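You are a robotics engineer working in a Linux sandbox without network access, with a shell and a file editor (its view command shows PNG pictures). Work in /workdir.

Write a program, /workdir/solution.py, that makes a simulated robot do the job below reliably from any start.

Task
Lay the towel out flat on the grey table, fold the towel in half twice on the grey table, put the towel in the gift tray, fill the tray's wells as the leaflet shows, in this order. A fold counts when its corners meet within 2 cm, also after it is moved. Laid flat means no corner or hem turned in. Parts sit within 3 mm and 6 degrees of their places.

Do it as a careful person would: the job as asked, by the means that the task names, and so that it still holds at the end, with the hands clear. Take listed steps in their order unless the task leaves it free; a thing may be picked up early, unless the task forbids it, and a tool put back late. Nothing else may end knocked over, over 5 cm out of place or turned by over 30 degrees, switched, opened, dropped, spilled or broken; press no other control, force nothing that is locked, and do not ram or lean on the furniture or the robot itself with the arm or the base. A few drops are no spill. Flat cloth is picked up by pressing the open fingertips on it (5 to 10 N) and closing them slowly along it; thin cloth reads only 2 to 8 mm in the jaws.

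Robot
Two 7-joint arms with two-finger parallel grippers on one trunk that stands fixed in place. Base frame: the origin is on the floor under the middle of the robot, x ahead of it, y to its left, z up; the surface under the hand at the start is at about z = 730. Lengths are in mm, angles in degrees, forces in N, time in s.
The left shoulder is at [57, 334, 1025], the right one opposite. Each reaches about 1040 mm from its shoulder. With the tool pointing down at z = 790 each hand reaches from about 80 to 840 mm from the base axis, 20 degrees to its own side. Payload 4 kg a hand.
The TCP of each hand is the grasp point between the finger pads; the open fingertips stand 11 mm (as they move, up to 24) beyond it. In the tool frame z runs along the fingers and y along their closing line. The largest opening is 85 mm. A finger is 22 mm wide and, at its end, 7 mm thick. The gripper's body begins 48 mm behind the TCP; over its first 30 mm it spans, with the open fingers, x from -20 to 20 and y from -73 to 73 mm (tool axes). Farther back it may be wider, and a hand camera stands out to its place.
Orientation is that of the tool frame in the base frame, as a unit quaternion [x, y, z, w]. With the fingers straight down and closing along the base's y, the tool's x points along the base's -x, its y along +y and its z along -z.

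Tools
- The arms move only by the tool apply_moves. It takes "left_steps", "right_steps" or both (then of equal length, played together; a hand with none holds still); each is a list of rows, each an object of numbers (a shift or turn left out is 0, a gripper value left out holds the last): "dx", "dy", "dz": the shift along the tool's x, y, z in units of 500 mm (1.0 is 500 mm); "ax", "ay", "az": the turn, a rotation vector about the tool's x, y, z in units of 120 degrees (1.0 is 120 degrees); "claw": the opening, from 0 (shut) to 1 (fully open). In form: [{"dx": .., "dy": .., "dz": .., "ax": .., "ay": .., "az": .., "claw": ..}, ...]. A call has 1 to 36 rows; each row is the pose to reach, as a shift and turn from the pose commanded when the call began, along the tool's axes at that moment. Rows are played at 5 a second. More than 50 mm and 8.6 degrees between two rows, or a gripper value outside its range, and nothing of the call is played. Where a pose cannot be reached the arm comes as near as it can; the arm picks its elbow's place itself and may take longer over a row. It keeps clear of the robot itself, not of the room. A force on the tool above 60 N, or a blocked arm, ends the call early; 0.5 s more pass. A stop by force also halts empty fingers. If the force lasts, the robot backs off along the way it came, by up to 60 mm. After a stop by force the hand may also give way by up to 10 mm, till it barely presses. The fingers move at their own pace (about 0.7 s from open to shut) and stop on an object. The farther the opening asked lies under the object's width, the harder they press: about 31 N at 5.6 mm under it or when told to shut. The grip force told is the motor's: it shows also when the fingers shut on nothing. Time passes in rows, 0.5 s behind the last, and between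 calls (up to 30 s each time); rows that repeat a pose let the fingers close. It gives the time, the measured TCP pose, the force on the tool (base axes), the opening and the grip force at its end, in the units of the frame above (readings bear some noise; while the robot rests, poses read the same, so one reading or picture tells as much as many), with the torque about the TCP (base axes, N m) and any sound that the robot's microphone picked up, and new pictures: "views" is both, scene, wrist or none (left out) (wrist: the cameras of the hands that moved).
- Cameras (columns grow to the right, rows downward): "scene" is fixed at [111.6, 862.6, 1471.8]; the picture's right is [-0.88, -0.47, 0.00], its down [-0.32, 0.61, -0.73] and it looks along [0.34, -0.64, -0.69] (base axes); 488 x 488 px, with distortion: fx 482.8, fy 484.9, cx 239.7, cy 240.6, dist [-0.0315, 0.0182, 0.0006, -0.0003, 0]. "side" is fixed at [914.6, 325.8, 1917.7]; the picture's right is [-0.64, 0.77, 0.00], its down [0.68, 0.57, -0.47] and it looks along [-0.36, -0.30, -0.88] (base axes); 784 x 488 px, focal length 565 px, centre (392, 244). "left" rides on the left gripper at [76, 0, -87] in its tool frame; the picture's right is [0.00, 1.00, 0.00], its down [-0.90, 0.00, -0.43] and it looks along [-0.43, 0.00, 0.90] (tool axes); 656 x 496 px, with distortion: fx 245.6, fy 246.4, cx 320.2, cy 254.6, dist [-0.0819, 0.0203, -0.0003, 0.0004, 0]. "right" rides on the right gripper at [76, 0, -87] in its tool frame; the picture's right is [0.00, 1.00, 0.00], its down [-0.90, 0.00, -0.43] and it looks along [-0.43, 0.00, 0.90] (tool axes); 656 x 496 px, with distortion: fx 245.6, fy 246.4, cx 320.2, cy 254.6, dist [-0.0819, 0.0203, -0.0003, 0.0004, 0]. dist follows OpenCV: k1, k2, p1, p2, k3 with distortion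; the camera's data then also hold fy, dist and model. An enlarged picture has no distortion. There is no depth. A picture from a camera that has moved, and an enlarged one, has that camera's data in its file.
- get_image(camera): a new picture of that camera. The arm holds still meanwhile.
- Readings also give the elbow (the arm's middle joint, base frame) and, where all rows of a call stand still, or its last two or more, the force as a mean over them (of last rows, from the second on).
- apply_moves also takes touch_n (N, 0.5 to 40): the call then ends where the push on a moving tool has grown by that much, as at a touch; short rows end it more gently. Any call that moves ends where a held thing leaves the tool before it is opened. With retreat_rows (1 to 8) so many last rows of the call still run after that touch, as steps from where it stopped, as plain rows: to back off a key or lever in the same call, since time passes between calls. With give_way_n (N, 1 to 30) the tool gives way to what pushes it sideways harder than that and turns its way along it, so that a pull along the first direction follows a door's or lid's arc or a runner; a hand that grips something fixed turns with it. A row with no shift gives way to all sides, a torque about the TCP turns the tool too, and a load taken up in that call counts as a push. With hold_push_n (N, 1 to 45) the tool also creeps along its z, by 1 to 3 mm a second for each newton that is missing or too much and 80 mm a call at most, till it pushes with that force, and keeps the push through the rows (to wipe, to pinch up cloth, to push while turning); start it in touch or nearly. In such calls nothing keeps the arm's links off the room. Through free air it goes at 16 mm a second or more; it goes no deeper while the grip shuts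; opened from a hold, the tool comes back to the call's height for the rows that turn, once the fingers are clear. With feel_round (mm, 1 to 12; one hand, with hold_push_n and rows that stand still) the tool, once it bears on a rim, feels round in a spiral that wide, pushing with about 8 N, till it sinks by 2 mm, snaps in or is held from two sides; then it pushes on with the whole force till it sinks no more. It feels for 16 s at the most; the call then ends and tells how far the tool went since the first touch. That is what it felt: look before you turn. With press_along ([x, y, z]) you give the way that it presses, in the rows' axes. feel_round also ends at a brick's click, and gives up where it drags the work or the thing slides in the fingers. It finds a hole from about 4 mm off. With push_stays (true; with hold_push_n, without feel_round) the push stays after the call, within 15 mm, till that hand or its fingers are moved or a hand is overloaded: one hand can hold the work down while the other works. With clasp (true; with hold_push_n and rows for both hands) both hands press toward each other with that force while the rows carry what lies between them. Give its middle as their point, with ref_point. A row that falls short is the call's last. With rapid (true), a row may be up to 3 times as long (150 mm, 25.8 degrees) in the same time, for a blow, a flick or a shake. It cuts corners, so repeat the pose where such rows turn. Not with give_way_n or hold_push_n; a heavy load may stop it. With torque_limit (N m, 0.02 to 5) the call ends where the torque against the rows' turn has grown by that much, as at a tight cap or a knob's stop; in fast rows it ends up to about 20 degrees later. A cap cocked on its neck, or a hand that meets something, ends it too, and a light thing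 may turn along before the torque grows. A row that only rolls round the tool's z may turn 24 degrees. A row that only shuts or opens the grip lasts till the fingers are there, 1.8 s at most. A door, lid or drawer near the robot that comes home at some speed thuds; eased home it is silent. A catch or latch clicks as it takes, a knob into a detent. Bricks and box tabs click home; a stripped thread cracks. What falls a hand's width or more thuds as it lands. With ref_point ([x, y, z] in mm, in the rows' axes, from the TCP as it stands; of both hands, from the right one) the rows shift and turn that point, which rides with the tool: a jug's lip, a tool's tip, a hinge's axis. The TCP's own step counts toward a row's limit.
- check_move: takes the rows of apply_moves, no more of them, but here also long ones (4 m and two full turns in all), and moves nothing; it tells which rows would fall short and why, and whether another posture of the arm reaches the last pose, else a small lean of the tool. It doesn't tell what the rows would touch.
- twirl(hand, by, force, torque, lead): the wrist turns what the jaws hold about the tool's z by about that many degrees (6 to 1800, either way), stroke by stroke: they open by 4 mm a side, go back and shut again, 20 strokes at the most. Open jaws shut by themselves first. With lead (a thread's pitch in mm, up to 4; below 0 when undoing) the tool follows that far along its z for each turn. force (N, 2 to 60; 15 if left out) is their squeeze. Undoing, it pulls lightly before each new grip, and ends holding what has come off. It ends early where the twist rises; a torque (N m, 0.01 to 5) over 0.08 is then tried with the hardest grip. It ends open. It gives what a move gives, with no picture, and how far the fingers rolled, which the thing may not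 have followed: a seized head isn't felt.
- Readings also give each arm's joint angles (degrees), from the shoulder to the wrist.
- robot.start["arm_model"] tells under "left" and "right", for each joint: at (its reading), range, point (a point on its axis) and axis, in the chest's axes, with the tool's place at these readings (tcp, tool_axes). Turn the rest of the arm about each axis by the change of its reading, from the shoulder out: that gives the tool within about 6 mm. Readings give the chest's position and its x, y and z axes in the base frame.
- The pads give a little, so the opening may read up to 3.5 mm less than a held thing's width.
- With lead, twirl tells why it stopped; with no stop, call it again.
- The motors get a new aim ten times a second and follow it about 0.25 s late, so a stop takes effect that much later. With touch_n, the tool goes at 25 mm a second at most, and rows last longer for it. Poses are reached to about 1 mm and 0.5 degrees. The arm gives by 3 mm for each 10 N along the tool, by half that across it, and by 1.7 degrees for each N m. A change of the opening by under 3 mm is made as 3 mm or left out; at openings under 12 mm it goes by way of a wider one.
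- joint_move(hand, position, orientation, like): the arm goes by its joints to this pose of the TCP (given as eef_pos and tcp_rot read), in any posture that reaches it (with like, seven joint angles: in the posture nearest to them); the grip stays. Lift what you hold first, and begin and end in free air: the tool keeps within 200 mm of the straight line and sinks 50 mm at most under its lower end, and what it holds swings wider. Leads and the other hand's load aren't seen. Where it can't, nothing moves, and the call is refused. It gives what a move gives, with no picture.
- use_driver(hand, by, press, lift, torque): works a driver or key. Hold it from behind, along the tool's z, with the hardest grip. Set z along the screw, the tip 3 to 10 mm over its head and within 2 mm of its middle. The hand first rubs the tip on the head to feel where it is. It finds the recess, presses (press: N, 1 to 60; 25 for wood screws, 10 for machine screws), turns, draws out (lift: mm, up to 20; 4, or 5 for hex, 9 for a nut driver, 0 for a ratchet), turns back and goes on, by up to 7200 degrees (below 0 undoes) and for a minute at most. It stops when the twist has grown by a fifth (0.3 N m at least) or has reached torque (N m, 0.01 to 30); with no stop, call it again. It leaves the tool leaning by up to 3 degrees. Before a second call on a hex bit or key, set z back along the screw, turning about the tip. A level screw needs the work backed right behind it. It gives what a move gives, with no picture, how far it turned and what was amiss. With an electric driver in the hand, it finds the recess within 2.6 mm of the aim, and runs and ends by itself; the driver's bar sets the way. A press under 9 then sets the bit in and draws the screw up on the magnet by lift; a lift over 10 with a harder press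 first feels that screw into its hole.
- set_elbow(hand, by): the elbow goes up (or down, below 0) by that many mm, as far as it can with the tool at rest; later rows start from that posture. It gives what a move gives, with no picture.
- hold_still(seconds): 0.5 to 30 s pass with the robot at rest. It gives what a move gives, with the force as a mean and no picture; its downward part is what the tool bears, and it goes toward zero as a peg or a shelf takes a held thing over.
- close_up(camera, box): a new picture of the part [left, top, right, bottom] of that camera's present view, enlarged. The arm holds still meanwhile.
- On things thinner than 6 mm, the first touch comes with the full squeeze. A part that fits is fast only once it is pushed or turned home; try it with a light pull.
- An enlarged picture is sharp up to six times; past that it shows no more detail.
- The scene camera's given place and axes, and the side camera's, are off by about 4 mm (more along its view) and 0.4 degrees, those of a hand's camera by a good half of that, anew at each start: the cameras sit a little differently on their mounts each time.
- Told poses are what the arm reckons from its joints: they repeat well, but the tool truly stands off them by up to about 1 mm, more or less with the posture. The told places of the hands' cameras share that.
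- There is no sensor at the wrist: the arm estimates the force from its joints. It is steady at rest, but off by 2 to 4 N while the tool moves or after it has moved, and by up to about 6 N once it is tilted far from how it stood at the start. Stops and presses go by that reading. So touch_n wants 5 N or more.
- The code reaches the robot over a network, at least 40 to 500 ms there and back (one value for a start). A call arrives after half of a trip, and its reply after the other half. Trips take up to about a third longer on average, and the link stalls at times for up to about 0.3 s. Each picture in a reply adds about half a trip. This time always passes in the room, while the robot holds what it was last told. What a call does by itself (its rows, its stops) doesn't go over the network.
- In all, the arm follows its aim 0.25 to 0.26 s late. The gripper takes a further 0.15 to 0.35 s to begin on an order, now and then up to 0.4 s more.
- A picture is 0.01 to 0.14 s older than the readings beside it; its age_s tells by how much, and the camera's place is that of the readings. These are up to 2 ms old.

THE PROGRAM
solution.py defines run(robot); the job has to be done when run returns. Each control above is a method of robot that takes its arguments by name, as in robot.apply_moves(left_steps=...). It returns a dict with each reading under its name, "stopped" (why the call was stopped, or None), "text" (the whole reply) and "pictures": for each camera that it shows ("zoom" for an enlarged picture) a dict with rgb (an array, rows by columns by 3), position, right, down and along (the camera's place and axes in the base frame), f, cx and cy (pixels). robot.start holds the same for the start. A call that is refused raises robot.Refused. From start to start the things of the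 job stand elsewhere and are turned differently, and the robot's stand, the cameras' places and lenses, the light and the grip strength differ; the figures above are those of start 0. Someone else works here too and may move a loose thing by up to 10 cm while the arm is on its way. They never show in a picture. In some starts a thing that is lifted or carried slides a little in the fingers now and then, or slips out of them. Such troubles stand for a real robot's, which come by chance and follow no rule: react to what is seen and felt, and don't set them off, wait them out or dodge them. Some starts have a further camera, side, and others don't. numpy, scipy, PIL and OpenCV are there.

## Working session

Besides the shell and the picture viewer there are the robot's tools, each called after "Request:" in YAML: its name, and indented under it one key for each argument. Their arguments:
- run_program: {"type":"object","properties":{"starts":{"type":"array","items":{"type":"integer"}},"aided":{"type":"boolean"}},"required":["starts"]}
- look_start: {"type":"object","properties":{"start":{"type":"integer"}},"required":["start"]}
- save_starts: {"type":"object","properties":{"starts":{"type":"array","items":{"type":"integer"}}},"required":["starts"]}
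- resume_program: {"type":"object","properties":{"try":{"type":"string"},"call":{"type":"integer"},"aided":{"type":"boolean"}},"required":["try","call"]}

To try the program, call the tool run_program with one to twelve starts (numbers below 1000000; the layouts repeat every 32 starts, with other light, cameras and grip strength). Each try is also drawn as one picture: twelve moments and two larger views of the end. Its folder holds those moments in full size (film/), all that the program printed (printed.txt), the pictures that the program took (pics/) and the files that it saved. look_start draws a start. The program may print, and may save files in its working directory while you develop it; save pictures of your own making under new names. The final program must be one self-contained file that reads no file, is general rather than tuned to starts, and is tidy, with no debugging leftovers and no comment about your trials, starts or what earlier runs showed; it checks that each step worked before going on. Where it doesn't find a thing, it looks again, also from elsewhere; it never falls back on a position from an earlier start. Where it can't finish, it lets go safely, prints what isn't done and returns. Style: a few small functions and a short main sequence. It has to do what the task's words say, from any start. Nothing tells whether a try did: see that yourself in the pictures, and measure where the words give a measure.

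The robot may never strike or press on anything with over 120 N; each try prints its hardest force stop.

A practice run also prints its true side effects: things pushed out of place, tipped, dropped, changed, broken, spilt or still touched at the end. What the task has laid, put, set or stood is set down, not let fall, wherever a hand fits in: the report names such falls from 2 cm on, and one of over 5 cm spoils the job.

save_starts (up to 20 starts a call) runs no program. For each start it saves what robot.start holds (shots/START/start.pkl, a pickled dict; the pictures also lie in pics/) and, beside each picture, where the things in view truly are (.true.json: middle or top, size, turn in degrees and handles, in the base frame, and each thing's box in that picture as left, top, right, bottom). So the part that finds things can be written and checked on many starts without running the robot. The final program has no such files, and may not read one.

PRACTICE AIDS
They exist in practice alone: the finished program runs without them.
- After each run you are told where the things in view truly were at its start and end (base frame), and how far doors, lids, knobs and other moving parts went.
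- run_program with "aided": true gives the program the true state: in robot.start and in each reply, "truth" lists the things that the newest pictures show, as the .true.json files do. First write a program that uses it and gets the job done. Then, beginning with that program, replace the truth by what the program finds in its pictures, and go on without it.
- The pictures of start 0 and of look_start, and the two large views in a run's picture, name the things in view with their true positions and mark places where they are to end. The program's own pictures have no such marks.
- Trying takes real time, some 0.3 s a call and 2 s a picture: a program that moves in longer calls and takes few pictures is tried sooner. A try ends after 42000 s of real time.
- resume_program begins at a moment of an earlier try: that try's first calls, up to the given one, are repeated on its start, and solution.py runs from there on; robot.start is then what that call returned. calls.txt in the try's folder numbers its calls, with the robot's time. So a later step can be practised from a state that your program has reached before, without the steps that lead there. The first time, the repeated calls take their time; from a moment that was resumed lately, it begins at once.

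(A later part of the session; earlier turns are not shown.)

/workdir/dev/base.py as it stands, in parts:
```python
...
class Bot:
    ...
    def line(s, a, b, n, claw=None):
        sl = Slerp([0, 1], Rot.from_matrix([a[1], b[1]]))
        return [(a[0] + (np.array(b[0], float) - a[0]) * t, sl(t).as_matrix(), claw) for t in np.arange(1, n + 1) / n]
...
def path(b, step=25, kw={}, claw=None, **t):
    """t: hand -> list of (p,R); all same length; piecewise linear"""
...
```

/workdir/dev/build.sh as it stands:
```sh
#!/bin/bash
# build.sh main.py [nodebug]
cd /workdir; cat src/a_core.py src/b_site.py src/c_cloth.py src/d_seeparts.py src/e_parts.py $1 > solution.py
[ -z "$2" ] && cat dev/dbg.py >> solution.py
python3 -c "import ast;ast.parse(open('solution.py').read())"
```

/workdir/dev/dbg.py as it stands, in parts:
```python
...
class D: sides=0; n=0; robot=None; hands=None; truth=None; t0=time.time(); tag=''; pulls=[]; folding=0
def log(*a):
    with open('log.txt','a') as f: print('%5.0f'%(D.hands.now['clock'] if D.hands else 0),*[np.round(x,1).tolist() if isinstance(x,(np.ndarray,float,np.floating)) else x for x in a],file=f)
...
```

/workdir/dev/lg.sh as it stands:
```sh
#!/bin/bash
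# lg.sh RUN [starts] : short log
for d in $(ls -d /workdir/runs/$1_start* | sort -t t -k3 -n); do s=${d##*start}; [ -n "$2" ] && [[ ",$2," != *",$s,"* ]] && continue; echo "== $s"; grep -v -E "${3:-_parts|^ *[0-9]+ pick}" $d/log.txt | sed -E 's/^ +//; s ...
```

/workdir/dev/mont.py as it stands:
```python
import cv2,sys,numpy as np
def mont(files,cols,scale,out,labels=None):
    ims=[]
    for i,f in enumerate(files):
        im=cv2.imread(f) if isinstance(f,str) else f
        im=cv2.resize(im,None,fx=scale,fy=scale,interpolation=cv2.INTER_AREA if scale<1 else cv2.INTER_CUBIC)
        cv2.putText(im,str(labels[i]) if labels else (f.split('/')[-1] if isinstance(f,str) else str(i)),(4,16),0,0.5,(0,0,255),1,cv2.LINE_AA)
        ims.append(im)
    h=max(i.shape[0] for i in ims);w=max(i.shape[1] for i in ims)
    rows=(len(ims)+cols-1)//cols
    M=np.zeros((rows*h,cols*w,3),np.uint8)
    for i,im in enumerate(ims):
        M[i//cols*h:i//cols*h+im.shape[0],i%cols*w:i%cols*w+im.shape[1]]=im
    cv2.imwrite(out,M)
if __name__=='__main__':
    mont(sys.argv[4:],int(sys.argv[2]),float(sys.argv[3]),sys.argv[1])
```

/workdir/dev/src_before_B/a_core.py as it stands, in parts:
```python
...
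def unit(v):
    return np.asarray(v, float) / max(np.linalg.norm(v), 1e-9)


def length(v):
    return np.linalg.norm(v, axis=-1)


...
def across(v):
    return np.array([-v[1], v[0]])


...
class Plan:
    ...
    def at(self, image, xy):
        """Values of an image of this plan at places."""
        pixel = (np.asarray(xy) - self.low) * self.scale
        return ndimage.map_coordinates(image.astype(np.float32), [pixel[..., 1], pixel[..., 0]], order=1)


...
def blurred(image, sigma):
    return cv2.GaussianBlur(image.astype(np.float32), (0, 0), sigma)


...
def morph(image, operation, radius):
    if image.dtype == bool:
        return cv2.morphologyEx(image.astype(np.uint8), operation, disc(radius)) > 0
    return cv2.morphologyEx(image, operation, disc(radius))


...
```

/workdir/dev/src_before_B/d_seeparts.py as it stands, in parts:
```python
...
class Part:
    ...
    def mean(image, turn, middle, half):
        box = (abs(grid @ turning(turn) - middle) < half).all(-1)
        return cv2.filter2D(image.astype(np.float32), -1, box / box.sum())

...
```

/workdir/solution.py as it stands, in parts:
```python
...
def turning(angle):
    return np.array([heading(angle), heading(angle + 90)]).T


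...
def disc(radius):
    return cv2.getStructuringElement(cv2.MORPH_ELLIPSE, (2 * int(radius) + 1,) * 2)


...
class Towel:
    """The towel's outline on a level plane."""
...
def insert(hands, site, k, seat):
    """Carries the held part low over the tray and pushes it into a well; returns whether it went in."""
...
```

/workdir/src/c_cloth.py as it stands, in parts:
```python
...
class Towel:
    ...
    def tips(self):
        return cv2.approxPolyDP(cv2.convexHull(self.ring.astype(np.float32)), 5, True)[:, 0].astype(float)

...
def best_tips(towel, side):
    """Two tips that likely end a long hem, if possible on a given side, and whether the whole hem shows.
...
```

```bash
cd /workdir; dev/lg.sh 049 2,9,15,23 '_parts|stretch|survey|insert|to edge|draw_in|trail' | awk '/pinch/{p=$0; next} /max|fold off|in tray/{if(p)print p; p=""} {print}' | grep -v -E "^[0-9]+ s[0-9]+ 0\.[1-8].*open [0-9.]+ *$" | cut -c1-130;  echo; dev/lg.sh 049 0,11 | grep -A6 "fold off" | grep pinch
```

```text
== 2
8 site [534.0,-126.0,0.0] 1.47 335.0 687.0 17.0 719.0
201 shake_out
302 s16 1.02 [296,415,299,418] blunt 4 open 1.00 
315 SHORT l [656,253,771,179,0,0] at [644,255,861,187] r [390,255,771,-181,0,0] at [388,199,864,-180] arm can: row 12 (row 12: the
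322 s19 1.02 [295,415,298,417] blunt 4 open 1.00 
367 shake_out
497 s25 1.02 [294,416,298,414] blunt 2 open 0.98 
517 pinch l(656,243) w 2.4 r(389,252) w 2.4
517 fold off [-1.4,2.0]
536 s28 0.53 [209,298,205,306] blunt 6 open 0.50 -9,-11 16,9
567 pinch l(624,198) w 3.1 r(444,200) w 4.8
582 s31 0.28 [208,157,215,150] blunt 11 open 0.26 max 17
587 tray [529.4,-123.8,-0.1] match 1.55 contrast 0.99
590 s32 0.28 [208,157,213,150] blunt 11 open 0.26 max 17
604 pinch l(573,125) w 7.5 r(395,129) w 7.1
626 s33 0.26 [202,145,218,147] blunt 10 open 0.26 max 20
626 in tray True [[148.5,199.0],[107.9,105.8]]
642 grasp failed left [564.8,622.2,748.0,209.6,0.0,0.0] 52.4
862 SHORT r [494,-239,788,-180,0,0] at [492,-241,768,-181] 0,0.0,0.0001],[0.0,1.0,-0.0001],[-0.0001,0.0001,1.0]]
899 grasp failed right [516.6,106.6,757.0,-90.7,0.0,0.0] 50.3
904 fill 3 False
910 tray [531.1,-124.4,-0.4] match 1.14 contrast 0.99
962 STOP row 2 (right hand): it sank and bears again,or is held from two at [379.8,523.5,1044.4] [532.7,-240.0,792.0]
1083 END real 2122
== 9
9 site [380.0,-422.0,0.0] 1.50 187.0 533.0 -279.0 421.0
16 untwist left [10,0,-12,107,0,72,-22] [-8,4,-13,90,1,85,-6]
268 s16 1.00 [294,405,297,414] blunt 3 open 1.00 
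292 pinch l(234,-48) w 2.8 r(500,-54) w 2.4
292 fold off [-1.0,-1.4]
310 s19 0.51 [203,296,207,301] blunt 8 open 0.52 11,9 -7,-6
348 pinch l(289,-84) w 8.4 r(467,-85) w 8.8
364 s22 0.28 [205,151,220,152] blunt 14 open 0.27 max 25
369 s23 0.28 [205,150,219,152] blunt 14 open 0.27 max 25
401 shake_out
784 shake_out
1194 shake_out
1397 untwist right [-133,-46,-125,102,-45,56,117] [-12,4,-19,90,1,85,-6]
1549 s56 1.00 [293,410,288,410] blunt 4 open 0.97 
1573 pinch l(236,-54) w 2.4 r(497,-58) w 2.4
1573 fold off [0.0,-0.6]
1594 s59 0.51 [208,302,208,296] blunt 6 open 0.52 -3,-2 4,5
1631 pinch l(290,-87) w 4.0 r(468,-84) w 4.4
1647 s62 0.26 [203,155,210,150] blunt 6 open 0.26 max 20
1655 tray [374.5,-422.9,-0.2] match 1.56 contrast 1.00
1660 s63 0.26 [203,154,210,150] blunt 6 open 0.26 max 20
1676 pinch l(253,-144) w 8.0 r(426,-160) w 4.4
1700 s64 0.26 [208,146,212,142] blunt 7 open 0.26 max 29
1700 in tray True [[146.8,204.0],[114.2,100.9]]
1771 STOP row 2 (right hand): it sank and bears again,or is held from two at [379.7,500.2,1041.1] [263.9,-537.5,802.9]
1836 SHORT r [360,80,850,-180,0,0] at [377,76,845,-181] l [380,500,1020,180,0,0] at [379,500,1016,180] s: [[1.0,0.0001,0.0],[-0.00
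1901 STOP row 18 (right hand): the held thing left the tool at [379.6,500.0,1040.9] [347.1,-93.9,842.7]
1920 fill 1 False
1927 tray [373.6,-417.7,-0.6] match 1.14 contrast 1.00
1943 untwist left [-7,0,-29,107,0,72,-22] [-14,4,-20,90,1,85,-6]
2094 STOP row 2 (right hand): it sank and bears again,or is held from two at [380.3,500.4,1044.9] [339.6,-535.0,794.6]
2314 END real 6605
== 15
8 site [426.0,-476.0,0.0] 1.51 235.0 579.0 -333.0 369.0
69 grasp failed left [597.3,211.3,746.0,168.2,0.0,0.0] 50.0
262 s19 1.00 [295,408,294,413] blunt 12 open 0.99 
292 s20 0.92 [277,381,277,417] blunt 6 open 0.91 
332 s22 1.00 [292,411,292,414] blunt 13 open 0.97 
337 s23 1.00 [292,412,292,415] blunt 14 open 0.97 
366 shake_out
481 s28 0.99 [295,401,293,415] blunt 10 open 0.98 
552 s31 1.00 [296,408,292,418] blunt 10 open 0.99 
574 pinch l(278,-78) w 2.7 r(543,-82) w 2.3
574 fold off [1.4,-6.1]
593 s34 0.51 [207,297,209,297] blunt 3 open 0.51 -20,-17 5,-2
627 pinch l(337,-141) w 4.4 r(517,-137) w 3.6
644 s37 0.27 [212,152,211,155] blunt 3 open 0.27 max 26
650 tray [427.3,-475.2,0.0] match 1.55 contrast 1.00
654 s38 0.27 [213,152,210,157] blunt 3 open 0.27 max 26
670 pinch l(293,-223) w 5.2 r(475,-221) w 5.7
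691 s39 0.25 [204,149,209,137] blunt 8 open 0.25 max 23
691 in tray True [[145.4,196.7],[114.0,108.1]]
863 fill 1 False
870 tray [414.2,-479.0,-0.7] match 1.13 contrast 1.00
971 SHORT r [386,77,771,-180,0,0] at [372,77,769,-179] est axes: [[1.0,0.0,0.0],[0.0,1.0,0.0],[0.0,0.0,1.0]]
976 fill 1 False
983 tray [402.6,-481.3,-1.2] match 1.07 contrast 1.00
1057 STOP row 2 (right hand): it sank and bears again,or is held from two at [380.0,499.7,1042.9] [322.2,-587.6,794.6]
1129 STOP row 2 (right hand): it sank and bears again,or is held from two at [380.2,499.7,1043.0] [363.9,-587.0,792.0]
1197 STOP row 2 (right hand): it sank and bears again,or is held from two at [379.9,500.0,1042.6] [404.0,-589.6,791.8]
1281 SHORT r [444,-592,786,-181,0,0] at [442,-591,767,-182] 0,0.0,0.0001],[0.0,1.0,-0.0001],[-0.0001,0.0001,1.0]]
1348 END real 2418
== 23
9 site [426.0,-522.0,0.0] 1.52 237.0 579.0 -379.0 321.0
256 shake_out
329 s21 0.98 [284,401,294,377] blunt 4 open 0.97 
398 s24 0.91 [279,412,262,410] blunt 4 open 0.89 
402 s25 0.91 [279,412,262,411] blunt 4 open 0.89 
438 shake_out
613 s32 1.01 [293,407,297,414] blunt 2 open 0.99 
634 pinch l(281,-142) w 2.4 r(546,-141) w 2.9
634 fold off [-0.7,-1.1]
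652 s35 0.51 [203,297,202,299] blunt 4 open 0.50 6,6 -8,1
683 pinch l(337,-187) w 4.5 r(513,-185) w 3.2
699 s38 0.27 [203,141,226,155] blunt 13 open 0.27 max 29
703 s39 0.27 [203,142,225,155] blunt 13 open 0.27 max 29
734 shake_out
1106 shake_out
1216 s55 1.00 [291,405,292,415] blunt 4 open 0.97 
1237 pinch l(282,-133) w 2.4 r(544,-136) w 2.9
1237 fold off [-1.4,0.8]
1255 s58 0.51 [200,296,209,290] blunt 3 open 0.51 12,-17 -45,12
1286 pinch l(340,-192) w 2.4 r(517,-190) w 3.5
1303 s61 0.26 [212,143,213,146] blunt 9 open 0.26 max 39
1309 tray [423.0,-523.4,0.1] match 1.52 contrast 1.00
1313 s62 0.26 [213,143,213,146] blunt 11 open 0.26 max 39
1328 pinch l(303,-244) w 4.5 r(485,-255) w 7.7
1349 s63 0.26 [213,140,217,133] blunt 9 open 0.27 max 35
1349 in tray True [[150.7,218.9],[125.0,105.2]]
1381 grasp failed left [618.6,206.9,748.0,167.3,0.0,0.0] 52.5
1542 STOP row 2 (right hand): it sank and bears again,or is held from two at [380.5,487.0,1040.8] [350.2,-637.8,794.2]
1789 well 5 [527.9,-637.2] c 0.63
1811 SHORT r [523,-638,788,-180,0,0] at [522,-638,769,-181] 0,0.0,0.0001],[0.0,1.0,-0.0001],[-0.0001,0.0001,1.0]]
1816 END real 4649

719 pinch l(568,49) w 2.4 r(390,50) w 10.3
730 pinch l(568,49) w 2.9 r(390,50) w 10.3
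766 pinch l(556,34) w 4.1
1394 pinch l(548,175) w 4.1
287 pinch l(518,298) w 2.3 r(337,301) w 4.0
296 pinch l(518,298) w 3.1 r(337,301) w 3.6
330 pinch l(442,333) w 10.5
```

```bash
cd /workdir/dev; R=../runs/049_start; python3 mont.py m.png 4 0.62 ${R}0/s49*.jpg ${R}23/s58*.jpg ${R}15/s34*.jpg ${R}2/s28*.jpg ${R}0/s26*.jpg ${R}0/s29*.jpg ${R}11/s18*.jpg ${R}11/s21*.jpg ${R}9/s19*.jpg ${R}9/s22*.jpg ${R}9/s59*.jpg ${R}9/s62*.jpg ${R}23/s35*.jpg ${R}23/s38*.jpg ${R}23/s61*.jpg ${R}15/s37*.jpg; python3 -c "
import cv2; print(cv2.imread('m.png').shape)"
```

```text
(996, 1440, 3)
```

View /workdir/dev/m.png

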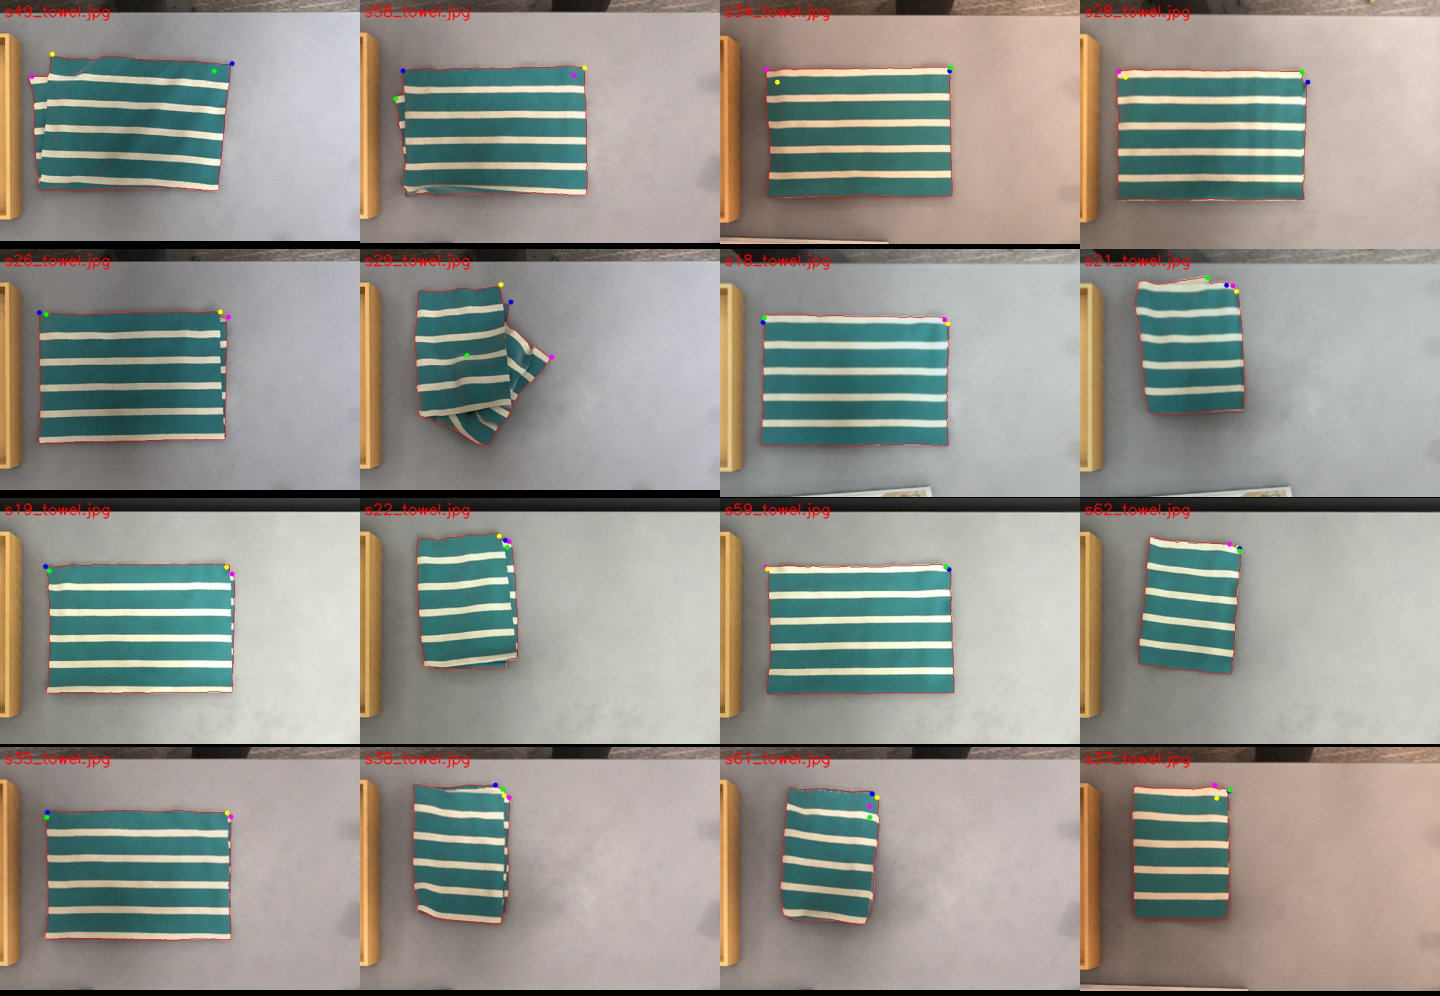

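```bash
cd /workdir/dev; R=../runs/049_start; python3 mont.py m.png 6 0.42 ${R}0/s0[7-9]*towel.jpg ${R}0/s1[0-9]*towel.jpg ${R}0/s2[0-2]*.jpg ${R}0/s3[1-9]*.jpg ${R}0/s5[2-6]*.jpg; grep -E "pinch|stretch" ${R}0/log.txt | sed -E 's/lean [0-9]+ //g; s/ F -?[0-9]+//g; s/ +/ /g' | head -24 | cut -c1-110
```

```text
 100 pinch l(498,134) w 5.3 r(425,-58) w 3.1
 127 stretch 217:-0.1 373:1.5 385:0.1 397:0.0 409:1.4 421:3.3 w 4.3 3.1
 153 pinch l(457,237) w 2.9 r(616,-72) w 2.9
 160 stretch 359:0.3 371:2.9 383:6.2 w 2.9 2.9
 187 pinch l(562,287) w 6.7 r(568,-33) w 3.6
 195 stretch 332:1.0 344:4.2 356:9.9 w 3.6 3.1
 221 pinch l(411,262) w 2.9 r(591,-89) w 3.1
 231 stretch 406:0.6 418:0.7 430:0.9 442:0.8 454:1.4 w 2.4 3.1
 258 pinch l(479,247) w 5.3 r(593,-76) w 2.4
 266 stretch 354:0.2 366:1.0 378:0.4 390:4.3 w 4.3 2.4
 292 pinch l(470,312) w 3.6 r(613,-28) w 3.6
 303 stretch 380:0.1 392:0.6 404:2.3 416:0.5 428:3.0 440:4.5 w 3.6 3.6
 330 pinch l(599,327) w 4.1 r(472,69) w 7.2
 341 stretch 299:0.8 311:1.2 323:1.6 335:2.5 347:6.6 w 4.1 7.7
 367 pinch l(583,250) w 7.2 r(608,-48) w 2.4
 374 stretch 311:2.5 323:5.2 335:8.3 w 4.1 2.4
 402 pinch l(606,313) w 2.4 r(587,-38) w 9.6
 410 stretch 363:-0.3 375:-0.0 387:1.2 399:6.5 w 2.4 9.6
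 436 pinch l(399,294) w 2.9 r(369,-80) w 3.1
 440 stretch 387:1.5 w 2.9 2.9
 468 pinch l(490,300) w 0.0
 477 pinch l(490,300) w 2.4
 513 pinch l(386,306) w 2.4 r(468,-62) w 10.3
 525 stretch 389:0.9 401:0.9 413:0.9 425:2.7 437:3.0 449:3.1 w 2.4 9.6
```

View /workdir/dev/m.png

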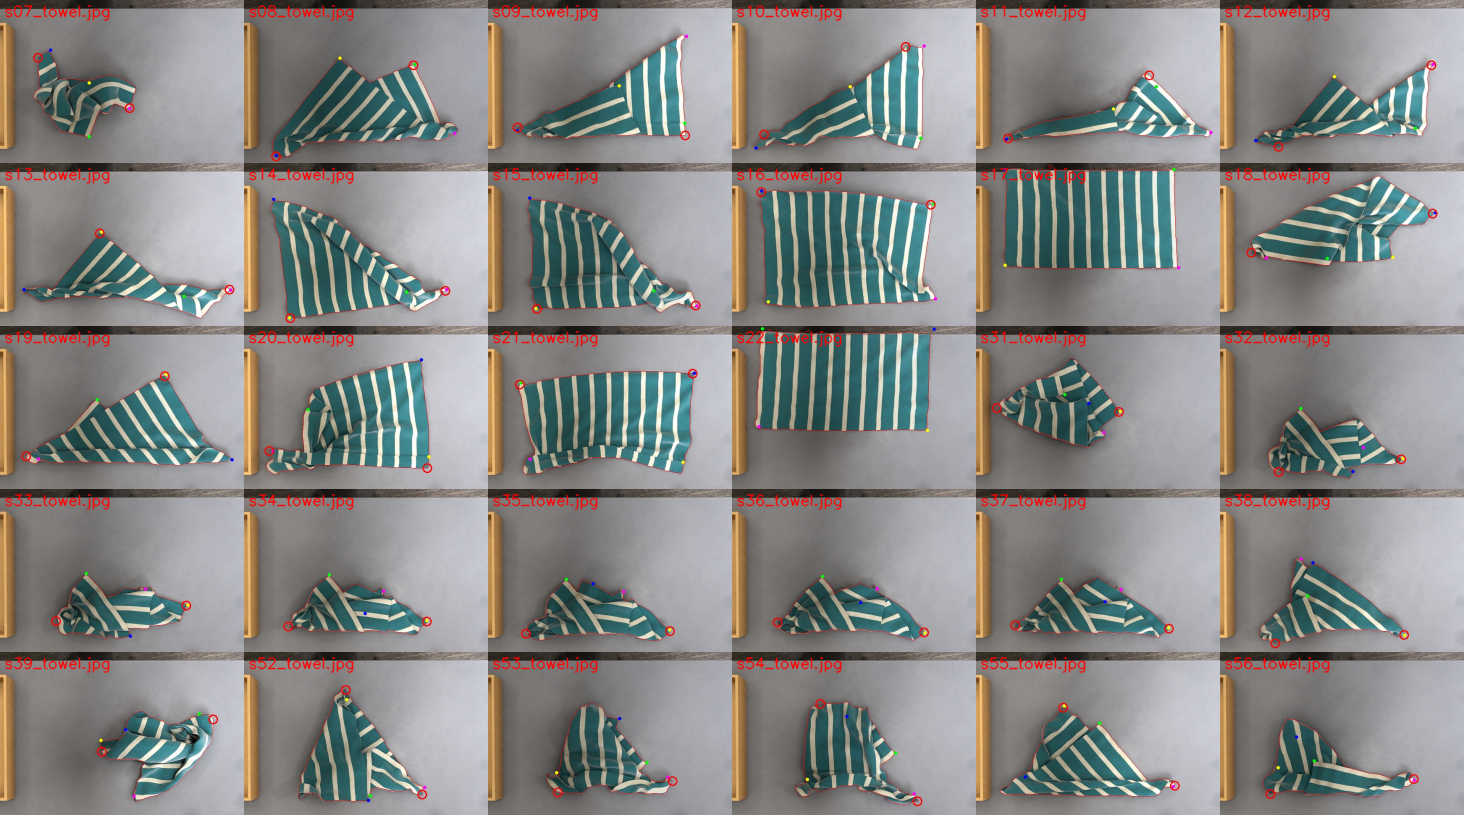

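```bash
cd /workdir; ls runs/*/s*_towel.pkl | cut -d/ -f2 | cut -c1-3 | uniq -c | tr '\n' ' '; dev/build.sh src/f_main.py nodebug; cp solution.py dev/sol.py; dev/build.sh src/f_main.py
cat > dev/cn.py <<'E'
import sys,glob,pickle,time; sys.path.insert(0,'/workdir/dev')
from sol import *
def bare_corners(self):
    shades_=np.where(self.mask,np.where(self.teal,1,2),0)
    maps=[cv2.resize((shades_==k).astype(np.float32),None,fx=.5,fy=.5,interpolation=cv2.INTER_AREA) for k in range(3)]
    grid=2*np.dstack(np.meshgrid(np.arange(-42,43),np.arange(-42,43)))
    best=np.zeros(maps[0].shape+(4,),np.float32)
    for turn,mirror,pale in itertools.product(range(0,360,6),(1,-1),(0,1)):
        on,off=np.moveaxis(grid@turning(turn)*(1,mirror),-1,0)
        inside=(on>0)&(off>0)&(on<62)&(off<50)
        around=(on>-14)&(off>-14)&(on<55)&(off<45)&((on<-2)|(off<-2))
        stripe=(on+10*(1-pale))%41<10
        m=[cv2.filter2D(i,-1,k/k.sum()) for i,k in zip(maps,(around,inside&~stripe,inside&stripe))]
        score=m[0]*m[1]*m[2]
        better=score>best[...,0]; best[better,0]=score[better]; best[better,1:]=turn,mirror,pale
    s=best[...,0]
    return [(self.plan.low+2*np.array([c,r])+.5,*best[r,c]) for r,c in np.argwhere((s>.3)&(s==cv2.dilate(s,disc(15))))]
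if __name__=='__main__':
    out=[]
    for f in sorted(sum([glob.glob(f'/workdir/runs/{r}_*/s*_towel.pkl') for r in sys.argv[1:]],[])):
        d=pickle.load(open(f,'rb'))
        t=[t for t in d['truth'] or [] if t['name']=='towel']
        if not t or len(d['args'])>2: continue
        T=Towel(d['cam'],*d['args'])
        if T.mask is None: continue
        out.append((f,T.share,np.array(t[0]['own_corners']),bare_corners(T)))
    pickle.dump(out,open('/workdir/dev/cn_%s.pkl'%sys.argv[1],'wb'))
E
cd dev; time (python3 cn.py 049 & python3 cn.py 034 033; wait)
```

```text
      8 017      35 018       4 019       1 020       1 021       1 022       1 023       1 024       1 025      52 026      75 028       2 029       2 030       1 031       1 032       1 033     184 034       3 036       3 037       1 039       1 040       1 041       2 042       2 043       2 044       2 045       4 046       3 047       3 048     271 049 
Still running in the background as job /tmp/bash_jobs.1000/c6187b24a9f7 (pid 10048).
```

```bash
cd /workdir/dev; cat > cn2.py <<'E'
import pickle,numpy as np,itertools,collections
R=pickle.load(open('cn_049.pkl','rb'))+pickle.load(open('cn_034.pkl','rb'))
L=lambda v:np.linalg.norm(v,axis=-1)
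R=[r for r in R if r[1]<.9]
print(len(R))
for lo,hi in((.3,.4),(.4,.5),(.5,.6),(.6,.7),(.7,.8),(.8,1)):
    c=collections.Counter()
    for f,sh,tc,cs in R:
        for xy,s,turn,mir,pale in cs:
            if lo<=s<hi:
                d=L(tc[:,:2]-xy); c[(int(d.argmin()),int(pale)) if d.min()<12 else 'false']+=1
    print(lo,sorted(c.items(),key=str))
for thr in(.35,.5):
  c=collections.Counter()
  for f,sh,tc,cs in R:
    if sh>.6: continue
    k=set()
    for xy,s,turn,mir,pale in cs:
        d=L(tc[:,:2]-xy)
        if s>thr and d.min()<12: k.add(int(d.argmin()))
    c[''.join(map(str,sorted(k)))]+=1
  print(thr,sorted(c.items()))
print([r[2][:,:2].round() for r in R if r[1]>.75][:1])
E
python3 cn2.py
```

```text
370
0.3 [('false', 364), ((0, 0), 1), ((0, 1), 1), ((1, 0), 2), ((2, 0), 1), ((3, 1), 2)]
0.4 [('false', 1263), ((0, 0), 6), ((0, 1), 3), ((1, 0), 2), ((1, 1), 3), ((2, 0), 5), ((3, 0), 7), ((3, 1), 5)]
0.5 [('false', 2749), ((0, 0), 6), ((0, 1), 5), ((1, 0), 6), ((1, 1), 1), ((2, 0), 13), ((3, 0), 8), ((3, 1), 9)]
0.6 [('false', 255), ((0, 0), 6), ((0, 1), 13), ((1, 0), 13), ((2, 0), 11), ((3, 0), 6), ((3, 1), 9)]
0.7 [('false', 106), ((0, 1), 30), ((1, 0), 19), ((2, 0), 28), ((3, 0), 1), ((3, 1), 14)]
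0.8 [('false', 232), ((0, 0), 1), ((0, 1), 66), ((1, 0), 88), ((1, 1), 3), ((2, 0), 82), ((2, 1), 4), ((3, 1), 64)]
0.35 [('', 60), ('0', 27), ('01', 21), ('012', 2), ('013', 4), ('02', 16), ('023', 5), ('03', 13), ('1', 28), ('12', 14), ('123', 8), ('13', 18), ('2', 24), ('23', 17), ('3', 23)]
0.5 [('', 68), ('0', 28), ('01', 19), ('012', 2), ('013', 2), ('02', 14), ('023', 4), ('03', 12), ('1', 30), ('12', 15), ('123', 6), ('13', 15), ('2', 29), ('23', 11), ('3', 25)]
[array([[594., 319.],
       [601., -79.],
       [337., -95.],
       [368., 314.]])]
```

```bash
cd /workdir/dev; python3 - <<'E'
s=open('cn.py').read()
a=s.index('def bare_corners'); b=s.index("if __name__")
s=s[:a]+'''def bare_corners(self):
    on, off = np.mgrid[-13:62:2, -13:50:4].reshape(2, -1)
    kinds = [(turn, side, pale) for turn in range(0, 360, 5) for side in (1, -1) for pale in (0, 1)]
    offsets = np.array([np.column_stack([on, side * off]) @ turning(turn).T for turn, side, _ in kinds])
    stripe = np.array([(on + 10 * (1 - pale)) % 41 < 10 for *_, pale in kinds])
    inside, found = (on > 0) & (off > 0), []
    shade = np.pad(self.mask * (2 - self.teal), 90)
    for tip in cv2.approxPolyDP(self.ring.astype(np.float32), 4, True)[:, 0]:
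        best=(0,)
        for xy in tip + np.array(list(itertools.product((-3, 0, 3), repeat=2))):
            seen = shade[tuple((xy + offsets - self.plan.low + 90.5).astype(int).T[::-1])].T
            zones = ((0, (on < -3) & (off > 0)), (0, (off < -3) & (on > 0)), (1, inside & ~stripe), (2, inside & stripe))
            match = np.prod([((seen == k) & zone).sum(1) / zone.sum(-1) for k, zone in zones], axis=0)
            if match.max()>best[0]: best=(match.max(),xy,kinds[match.argmax()])
        if best[0]>.3 and tip[0]>self.plan.low[0]+30: found.append((best[1],best[0],*best[2]))
    return found
'''+s[b:]
open('cn.py','w').write(s)
E
time (python3 cn.py 049 & python3 cn.py 034 033; wait); python3 cn2.py
```

```text
370
0.3 [('false', 275), ((0, 0), 18), ((0, 1), 15), ((1, 0), 17), ((1, 1), 3), ((2, 0), 21), ((2, 1), 1), ((3, 0), 7), ((3, 1), 17)]
0.4 [('false', 149), ((0, 0), 12), ((0, 1), 15), ((1, 0), 17), ((2, 0), 5), ((2, 1), 1), ((3, 0), 4), ((3, 1), 10)]
0.5 [('false', 79), ((0, 0), 1), ((0, 1), 13), ((1, 0), 12), ((1, 1), 1), ((2, 0), 17), ((3, 0), 2), ((3, 1), 9)]
0.6 [('false', 52), ((0, 0), 2), ((0, 1), 17), ((1, 0), 18), ((1, 1), 2), ((2, 0), 13), ((3, 0), 4), ((3, 1), 12)]
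0.7 [('false', 43), ((0, 1), 17), ((1, 0), 18), ((1, 1), 1), ((2, 0), 19), ((3, 1), 9)]
0.8 [('false', 186), ((0, 0), 2), ((0, 1), 77), ((1, 0), 71), ((1, 1), 3), ((2, 0), 80), ((2, 1), 6), ((3, 1), 53)]
0.35 [('', 55), ('0', 30), ('01', 20), ('012', 12), ('0123', 3), ('013', 7), ('02', 22), ('023', 6), ('03', 11), ('1', 22), ('12', 14), ('123', 6), ('13', 23), ('2', 24), ('23', 8), ('3', 17)]
0.5 [('', 80), ('0', 30), ('01', 15), ('012', 8), ('0123', 1), ('013', 2), ('02', 14), ('023', 6), ('03', 7), ('1', 24), ('12', 16), ('123', 5), ('13', 15), ('2', 29), ('23', 3), ('3', 25)]
[array([[594., 319.],
       [601., -79.],
       [337., -95.],
       [368., 314.]])]
real	2m35.663s
user	4m13.668s
sys	0m4.006s
```

```bash
cd /workdir/dev; cat > cn3.py <<'E'
import pickle,numpy as np,itertools,collections,os,cv2
from mont import mont
R=pickle.load(open('cn_049.pkl','rb'))+pickle.load(open('cn_034.pkl','rb'))
L=lambda v:np.linalg.norm(v,axis=-1)
def folded(tc): return sum(L(a-b)<55 for a,b in itertools.combinations(tc,2))>=2
R=[r for r in R if r[1]<.9 and not folded(r[2]) and os.path.exists(r[0][:-3]+'jpg')]
print(len(R)); ims=[]
for lo,hi in((.3,.4),(.4,.5),(.5,.6),(.6,.7),(.7,.8),(.8,1)):
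    c=collections.Counter()
    for f,sh,tc,cs in R:
        for xy,s,turn,mir,pale in cs:
            if lo<=s<hi:
                d=L(tc[:,:2]-xy); k='false' if d.min()>14 else 'ok' if pale==(d.argmin() in(0,3)) else 'phase'; c[k]+=1
                if k=='false' and s>.6:
                    im=cv2.imread(f[:-3]+'jpg'); low=pickle.load(open(f,'rb'))['args'][0]; cv2.circle(im,tuple(int(v) for v in (xy-low)[::-1]),14,(255,255,0),3); ims.append(im)
    print(lo,dict(c))
mont(ims[::max(1,len(ims)//18)][:18],6,.4,'m.png',['']*18)
E
python3 cn3.py
```

```text
271
0.3 {'false': 231, 'ok': 69, 'phase': 30}
0.4 {'false': 114, 'ok': 38, 'phase': 18}
0.5 {'ok': 51, 'false': 61, 'phase': 4}
0.6 {'ok': 35, 'false': 35, 'phase': 3}
0.7 {'ok': 48, 'false': 25}
0.8 {'ok': 192, 'false': 51}
```

View /workdir/dev/m.png

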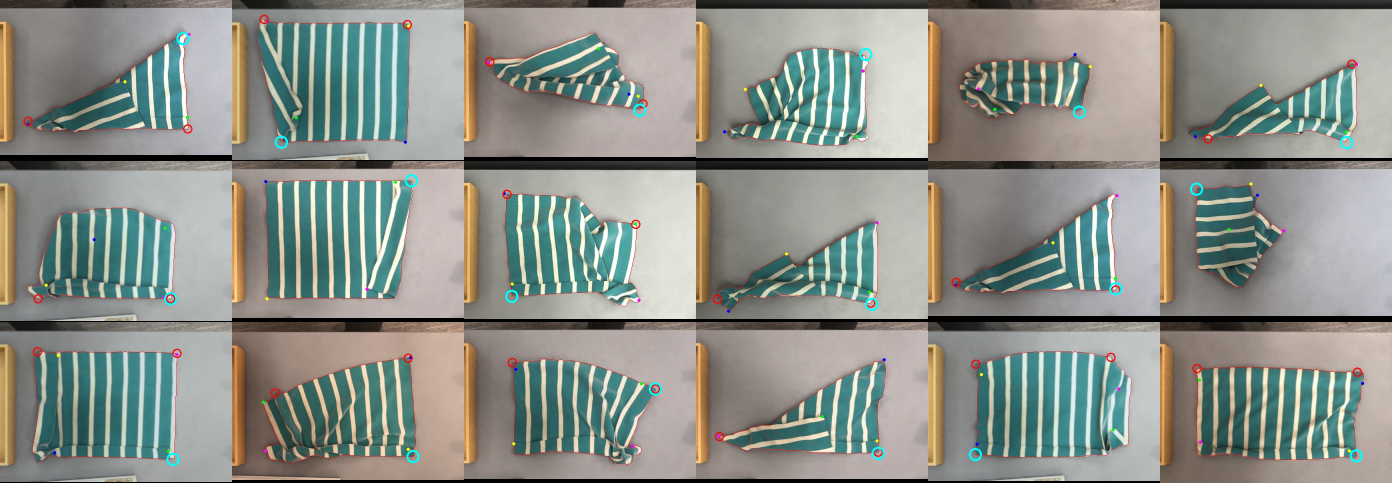

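```bash
cd /workdir/dev; cat > hm.py <<'E'
import sys,glob,pickle,os,re; sys.path.insert(0,'/workdir/dev')
from sol import *
def field(self,s=7):
    dy, dx = np.gradient(blurred(self.teal, 1.5))
    ways = (dx + 1j * dy) ** 2 * morph(self.mask, cv2.MORPH_ERODE, 5)
    return [blurred(part, s) for part in (ways.real, ways.imag, abs(ways))]
def square(self,F,tips,wide=24):
    along=unit(tips[1]-tips[0]); P=np.linspace(*tips,40)[:,None]+np.outer(np.arange(-wide,wide+1,6),across(along))
    real,imag,total=(self.plan.at(f,P) for f in F)
    return (((real-1j*imag)*(along@(1,1j))**2).real>.75*total+1e-3).any(1).mean()
if __name__=='__main__':
    out=[]
    for run in sorted(sum([glob.glob(f'/workdir/runs/{r}_start*') for r in('026','028','034','049')],[])):
        fs=sorted(glob.glob(run+'/s*_towel.jpg')); log=open(run+'/log.txt').read()
        for i,f in enumerate(fs):
            d=pickle.load(open(f[:-3]+'pkl','rb')); t=[t for t in d['truth'] or [] if t['name']=='towel']
            if not t or len(d['args'])>2: continue
            tc=np.array(t[0]['own_corners'])[:,:2]
            if sum(length(a-b)<55 for a,b in itertools.combinations(tc,2))>=2: continue
            name=os.path.basename(f)[:-4]; m=re.search(name+r'[^\n]*\n[^\n]*pinch l\((-?\d+),(-?\d+)\)[^\n]* r\((-?\d+),(-?\d+)\)[^\n]*\n(?:[^\n]*(?:stretch|to edge)[^\n]*\n)+[^\n]*_towel[^\n]*open ([\d.]+)',log)
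            T=Towel(d['cam'],*d['args'])
            if T.mask is None or T.share>.9: continue
            F=field(T); tips=T.tips(); pairs=[]
            for p in map(np.array,itertools.combinations(tips,2)):
                if length(p[0]-p[1])>200:
                    err=min(max(length(p[0]-tc[a]),length(p[1]-tc[b])) for a,b in((0,1),(1,0),(2,3),(3,2)))
                    pairs.append((p,length(p[0]-p[1]),square(T,F,p),err))
            old=best_tips(T,-X)[0]; done=None
            if m:
                sp=np.array(m.groups()[:4],float).reshape(2,2); p=np.array([min(tips,key=lambda q:length(q-s)) for s in sp])
                done=(length(p[0]-p[1]),square(T,F,p),min(max(length(p[0]-tc[a]),length(p[1]-tc[b])) for a,b in((0,1),(1,0),(2,3),(3,2))),float(m.group(5)))
            out.append(dict(f=f,share=T.share,pairs=pairs,done=done,middle=T.middle,tc=tc))
    pickle.dump(out,open('hm.pkl','wb'))
E
time python3 hm.py; cat > hm2.py <<'E'
import pickle,numpy as np
R=pickle.load(open('hm.pkl','rb')); D=np.array([(r['share'],*r['done']) for r in R if r['done']]); print(len(R),len(D))
for lo,hi in((0,.3),(.3,.5),(.5,.65),(.65,.8),(.8,.9),(.9,1.1)):
    for true in(1,0):
        d=D[(D[:,0]<.6)&(D[:,2]>=lo)&(D[:,2]<hi)&((D[:,3]<50)==true)]
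        if len(d): print('sq',lo,'true hem' if true else 'other   ',len(d),'before %.2f after %.2f  >0.6: %.2f'%(d[:,0].mean(),d[:,4].mean(),(d[:,4]>.6).mean()))
C=[r for r in R if r['share']<.6 and r['pairs']]
B=np.array([max(r['pairs'],key=lambda p:p[2]-max(0,370-p[1])/400-max(0,p[1]-430)/200)[1:] for r in C])
for lo,hi in((0,.3),(.3,.5),(.5,.65),(.65,.8),(.8,.9),(.9,1.1)):
    b=B[(B[:,1]>=lo)&(B[:,1]<hi)]; print('best sq',lo,len(b),'true %.2f'%(b[:,2]<50).mean(),'span %d'%b[:,0].mean())
E
python3 hm2.py
```

```text
357 228
sq 0 true hem 30 before 0.39 after 0.44  >0.6: 0.17
sq 0 other    96 before 0.31 after 0.37  >0.6: 0.01
sq 0.3 true hem 9 before 0.47 after 0.67  >0.6: 0.67
sq 0.3 other    9 before 0.34 after 0.44  >0.6: 0.11
sq 0.5 true hem 10 before 0.46 after 0.69  >0.6: 0.90
sq 0.5 other    5 before 0.41 after 0.42  >0.6: 0.00
sq 0.65 true hem 10 before 0.50 after 0.69  >0.6: 0.60
sq 0.65 other    5 before 0.48 after 0.64  >0.6: 0.60
sq 0.8 true hem 3 before 0.51 after 0.73  >0.6: 1.00
sq 0.8 other    1 before 0.57 after 0.61  >0.6: 1.00
best sq 0 96 true 0.42 span 326
best sq 0.3 43 true 0.28 span 280
best sq 0.5 44 true 0.55 span 323
best sq 0.65 39 true 0.56 span 335
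best sq 0.8 11 true 0.36 span 316
real	0m59.341s
user	0m55.439s
sys	0m3.824s
/workdir/dev/hm2.py:10: RuntimeWarning: Mean of empty slice.
  b=B[(B[:,1]>=lo)&(B[:,1]<hi)]; print('best sq',lo,len(b),'true %.2f'%(b[:,2]<50).mean(),'span %d'%b[:,0].mean())
numpy/_core/_methods.py:144: RuntimeWarning: invalid value encountered in scalar divide
  ret = ret.dtype.type(ret / rcount)
Traceback (most recent call last):
  File "/workdir/dev/hm2.py", line 10, in <module>
    b=B[(B[:,1]>=lo)&(B[:,1]<hi)]; print('best sq',lo,len(b),'true %.2f'%(b[:,2]<50).mean(),'span %d'%b[:,0].mean())
                                                                                            ~~~~~~~~~^~~~~~~~~~~~~~
ValueError: cannot convert float NaN to integer
```

```bash
cd /workdir/dev; cat > hm3.py <<'E'
import pickle,numpy as np,cv2,sys
from mont import mont
R=pickle.load(open('hm.pkl','rb')); C=[r for r in R if .28<r['share']<.6 and r['pairs']]
ims=[];lab=[]
for r in C[::len(C)//36][:36]:
    p,span,sq,err=max(r['pairs'],key=lambda p:p[2]-max(0,350-p[1])/300-max(0,p[1]-430)/200)
    im=cv2.imread(r['f']); low=pickle.load(open(r['f'][:-3]+'pkl','rb'))['args'][0]
    cv2.line(im,*[tuple(int(v) for v in (q-low)[::-1]) for q in p],(0,0,255) if sq>.4 else (0,0,0),3); ims.append(im); lab.append('%.2f %d %s'%(sq,span,'T' if err<50 else ''))
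mont(ims,6,.42,'m.png',lab)
E
python3 hm3.py
```

```text
(no output)
```

View /workdir/dev/m.png

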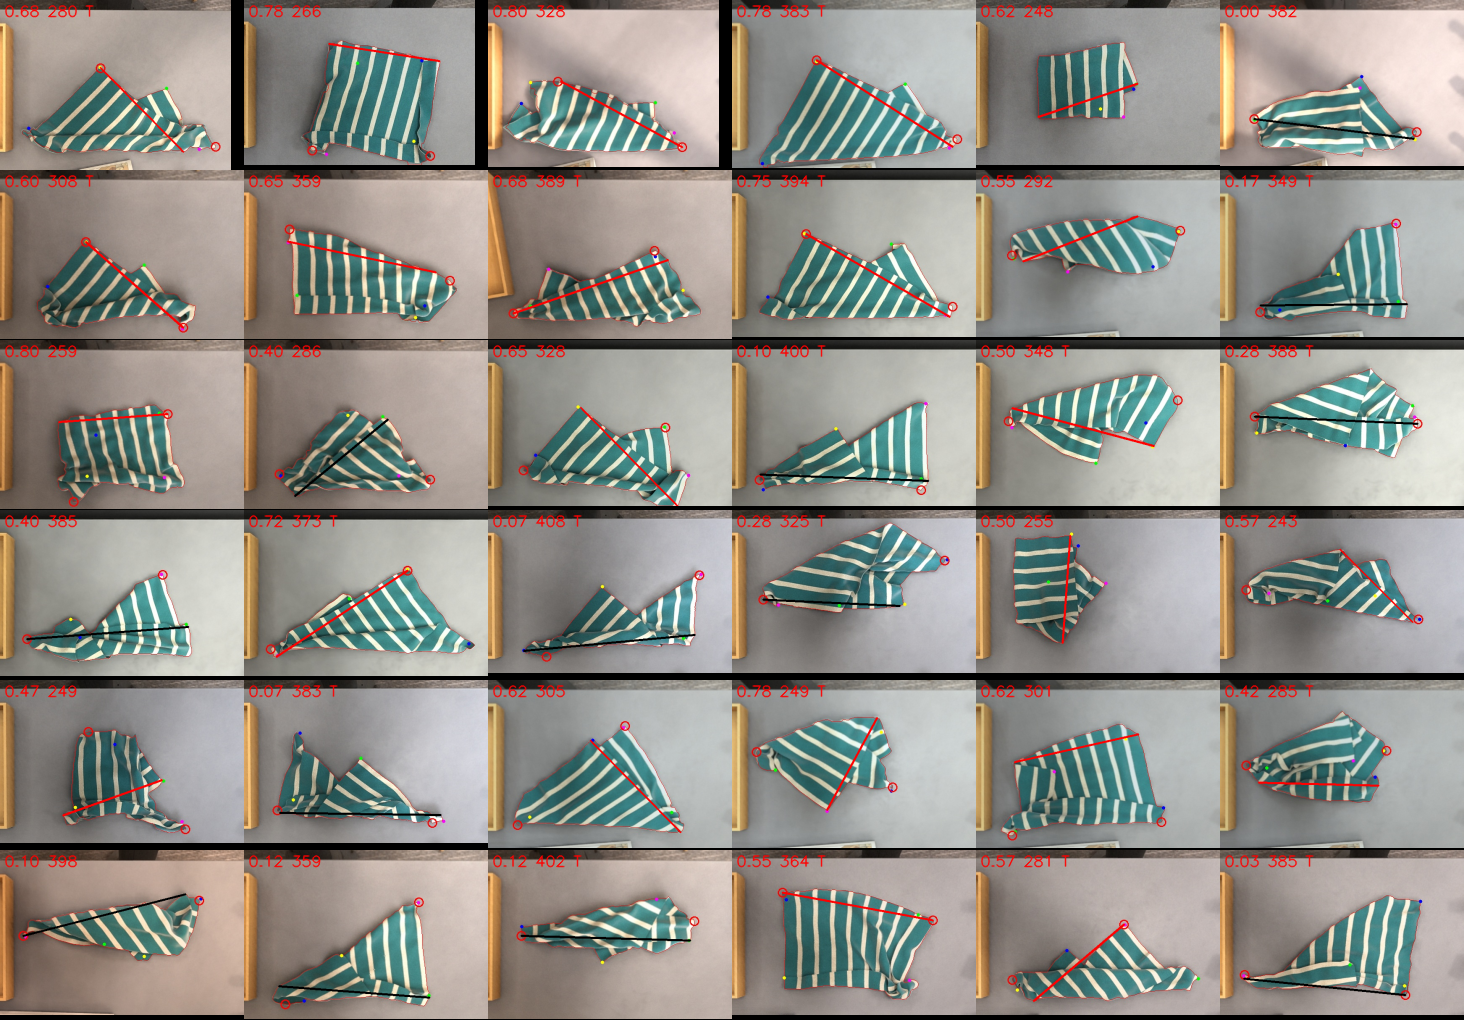

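```bash
cd /workdir/dev; R=../runs/049_start; python3 mont.py m.png 6 0.42 ${R}11/s4[0-5]*towel.jpg ${R}11/s5[0-5]*towel.jpg ${R}11/s59*.jpg ${R}11/s6[0-4]*.jpg ${R}15/s1[7-9]*.jpg ${R}15/s2[0-2]*.jpg ${R}23/s19*.jpg ${R}23/s2[0-4]*.jpg
```

```text
(no output)
```

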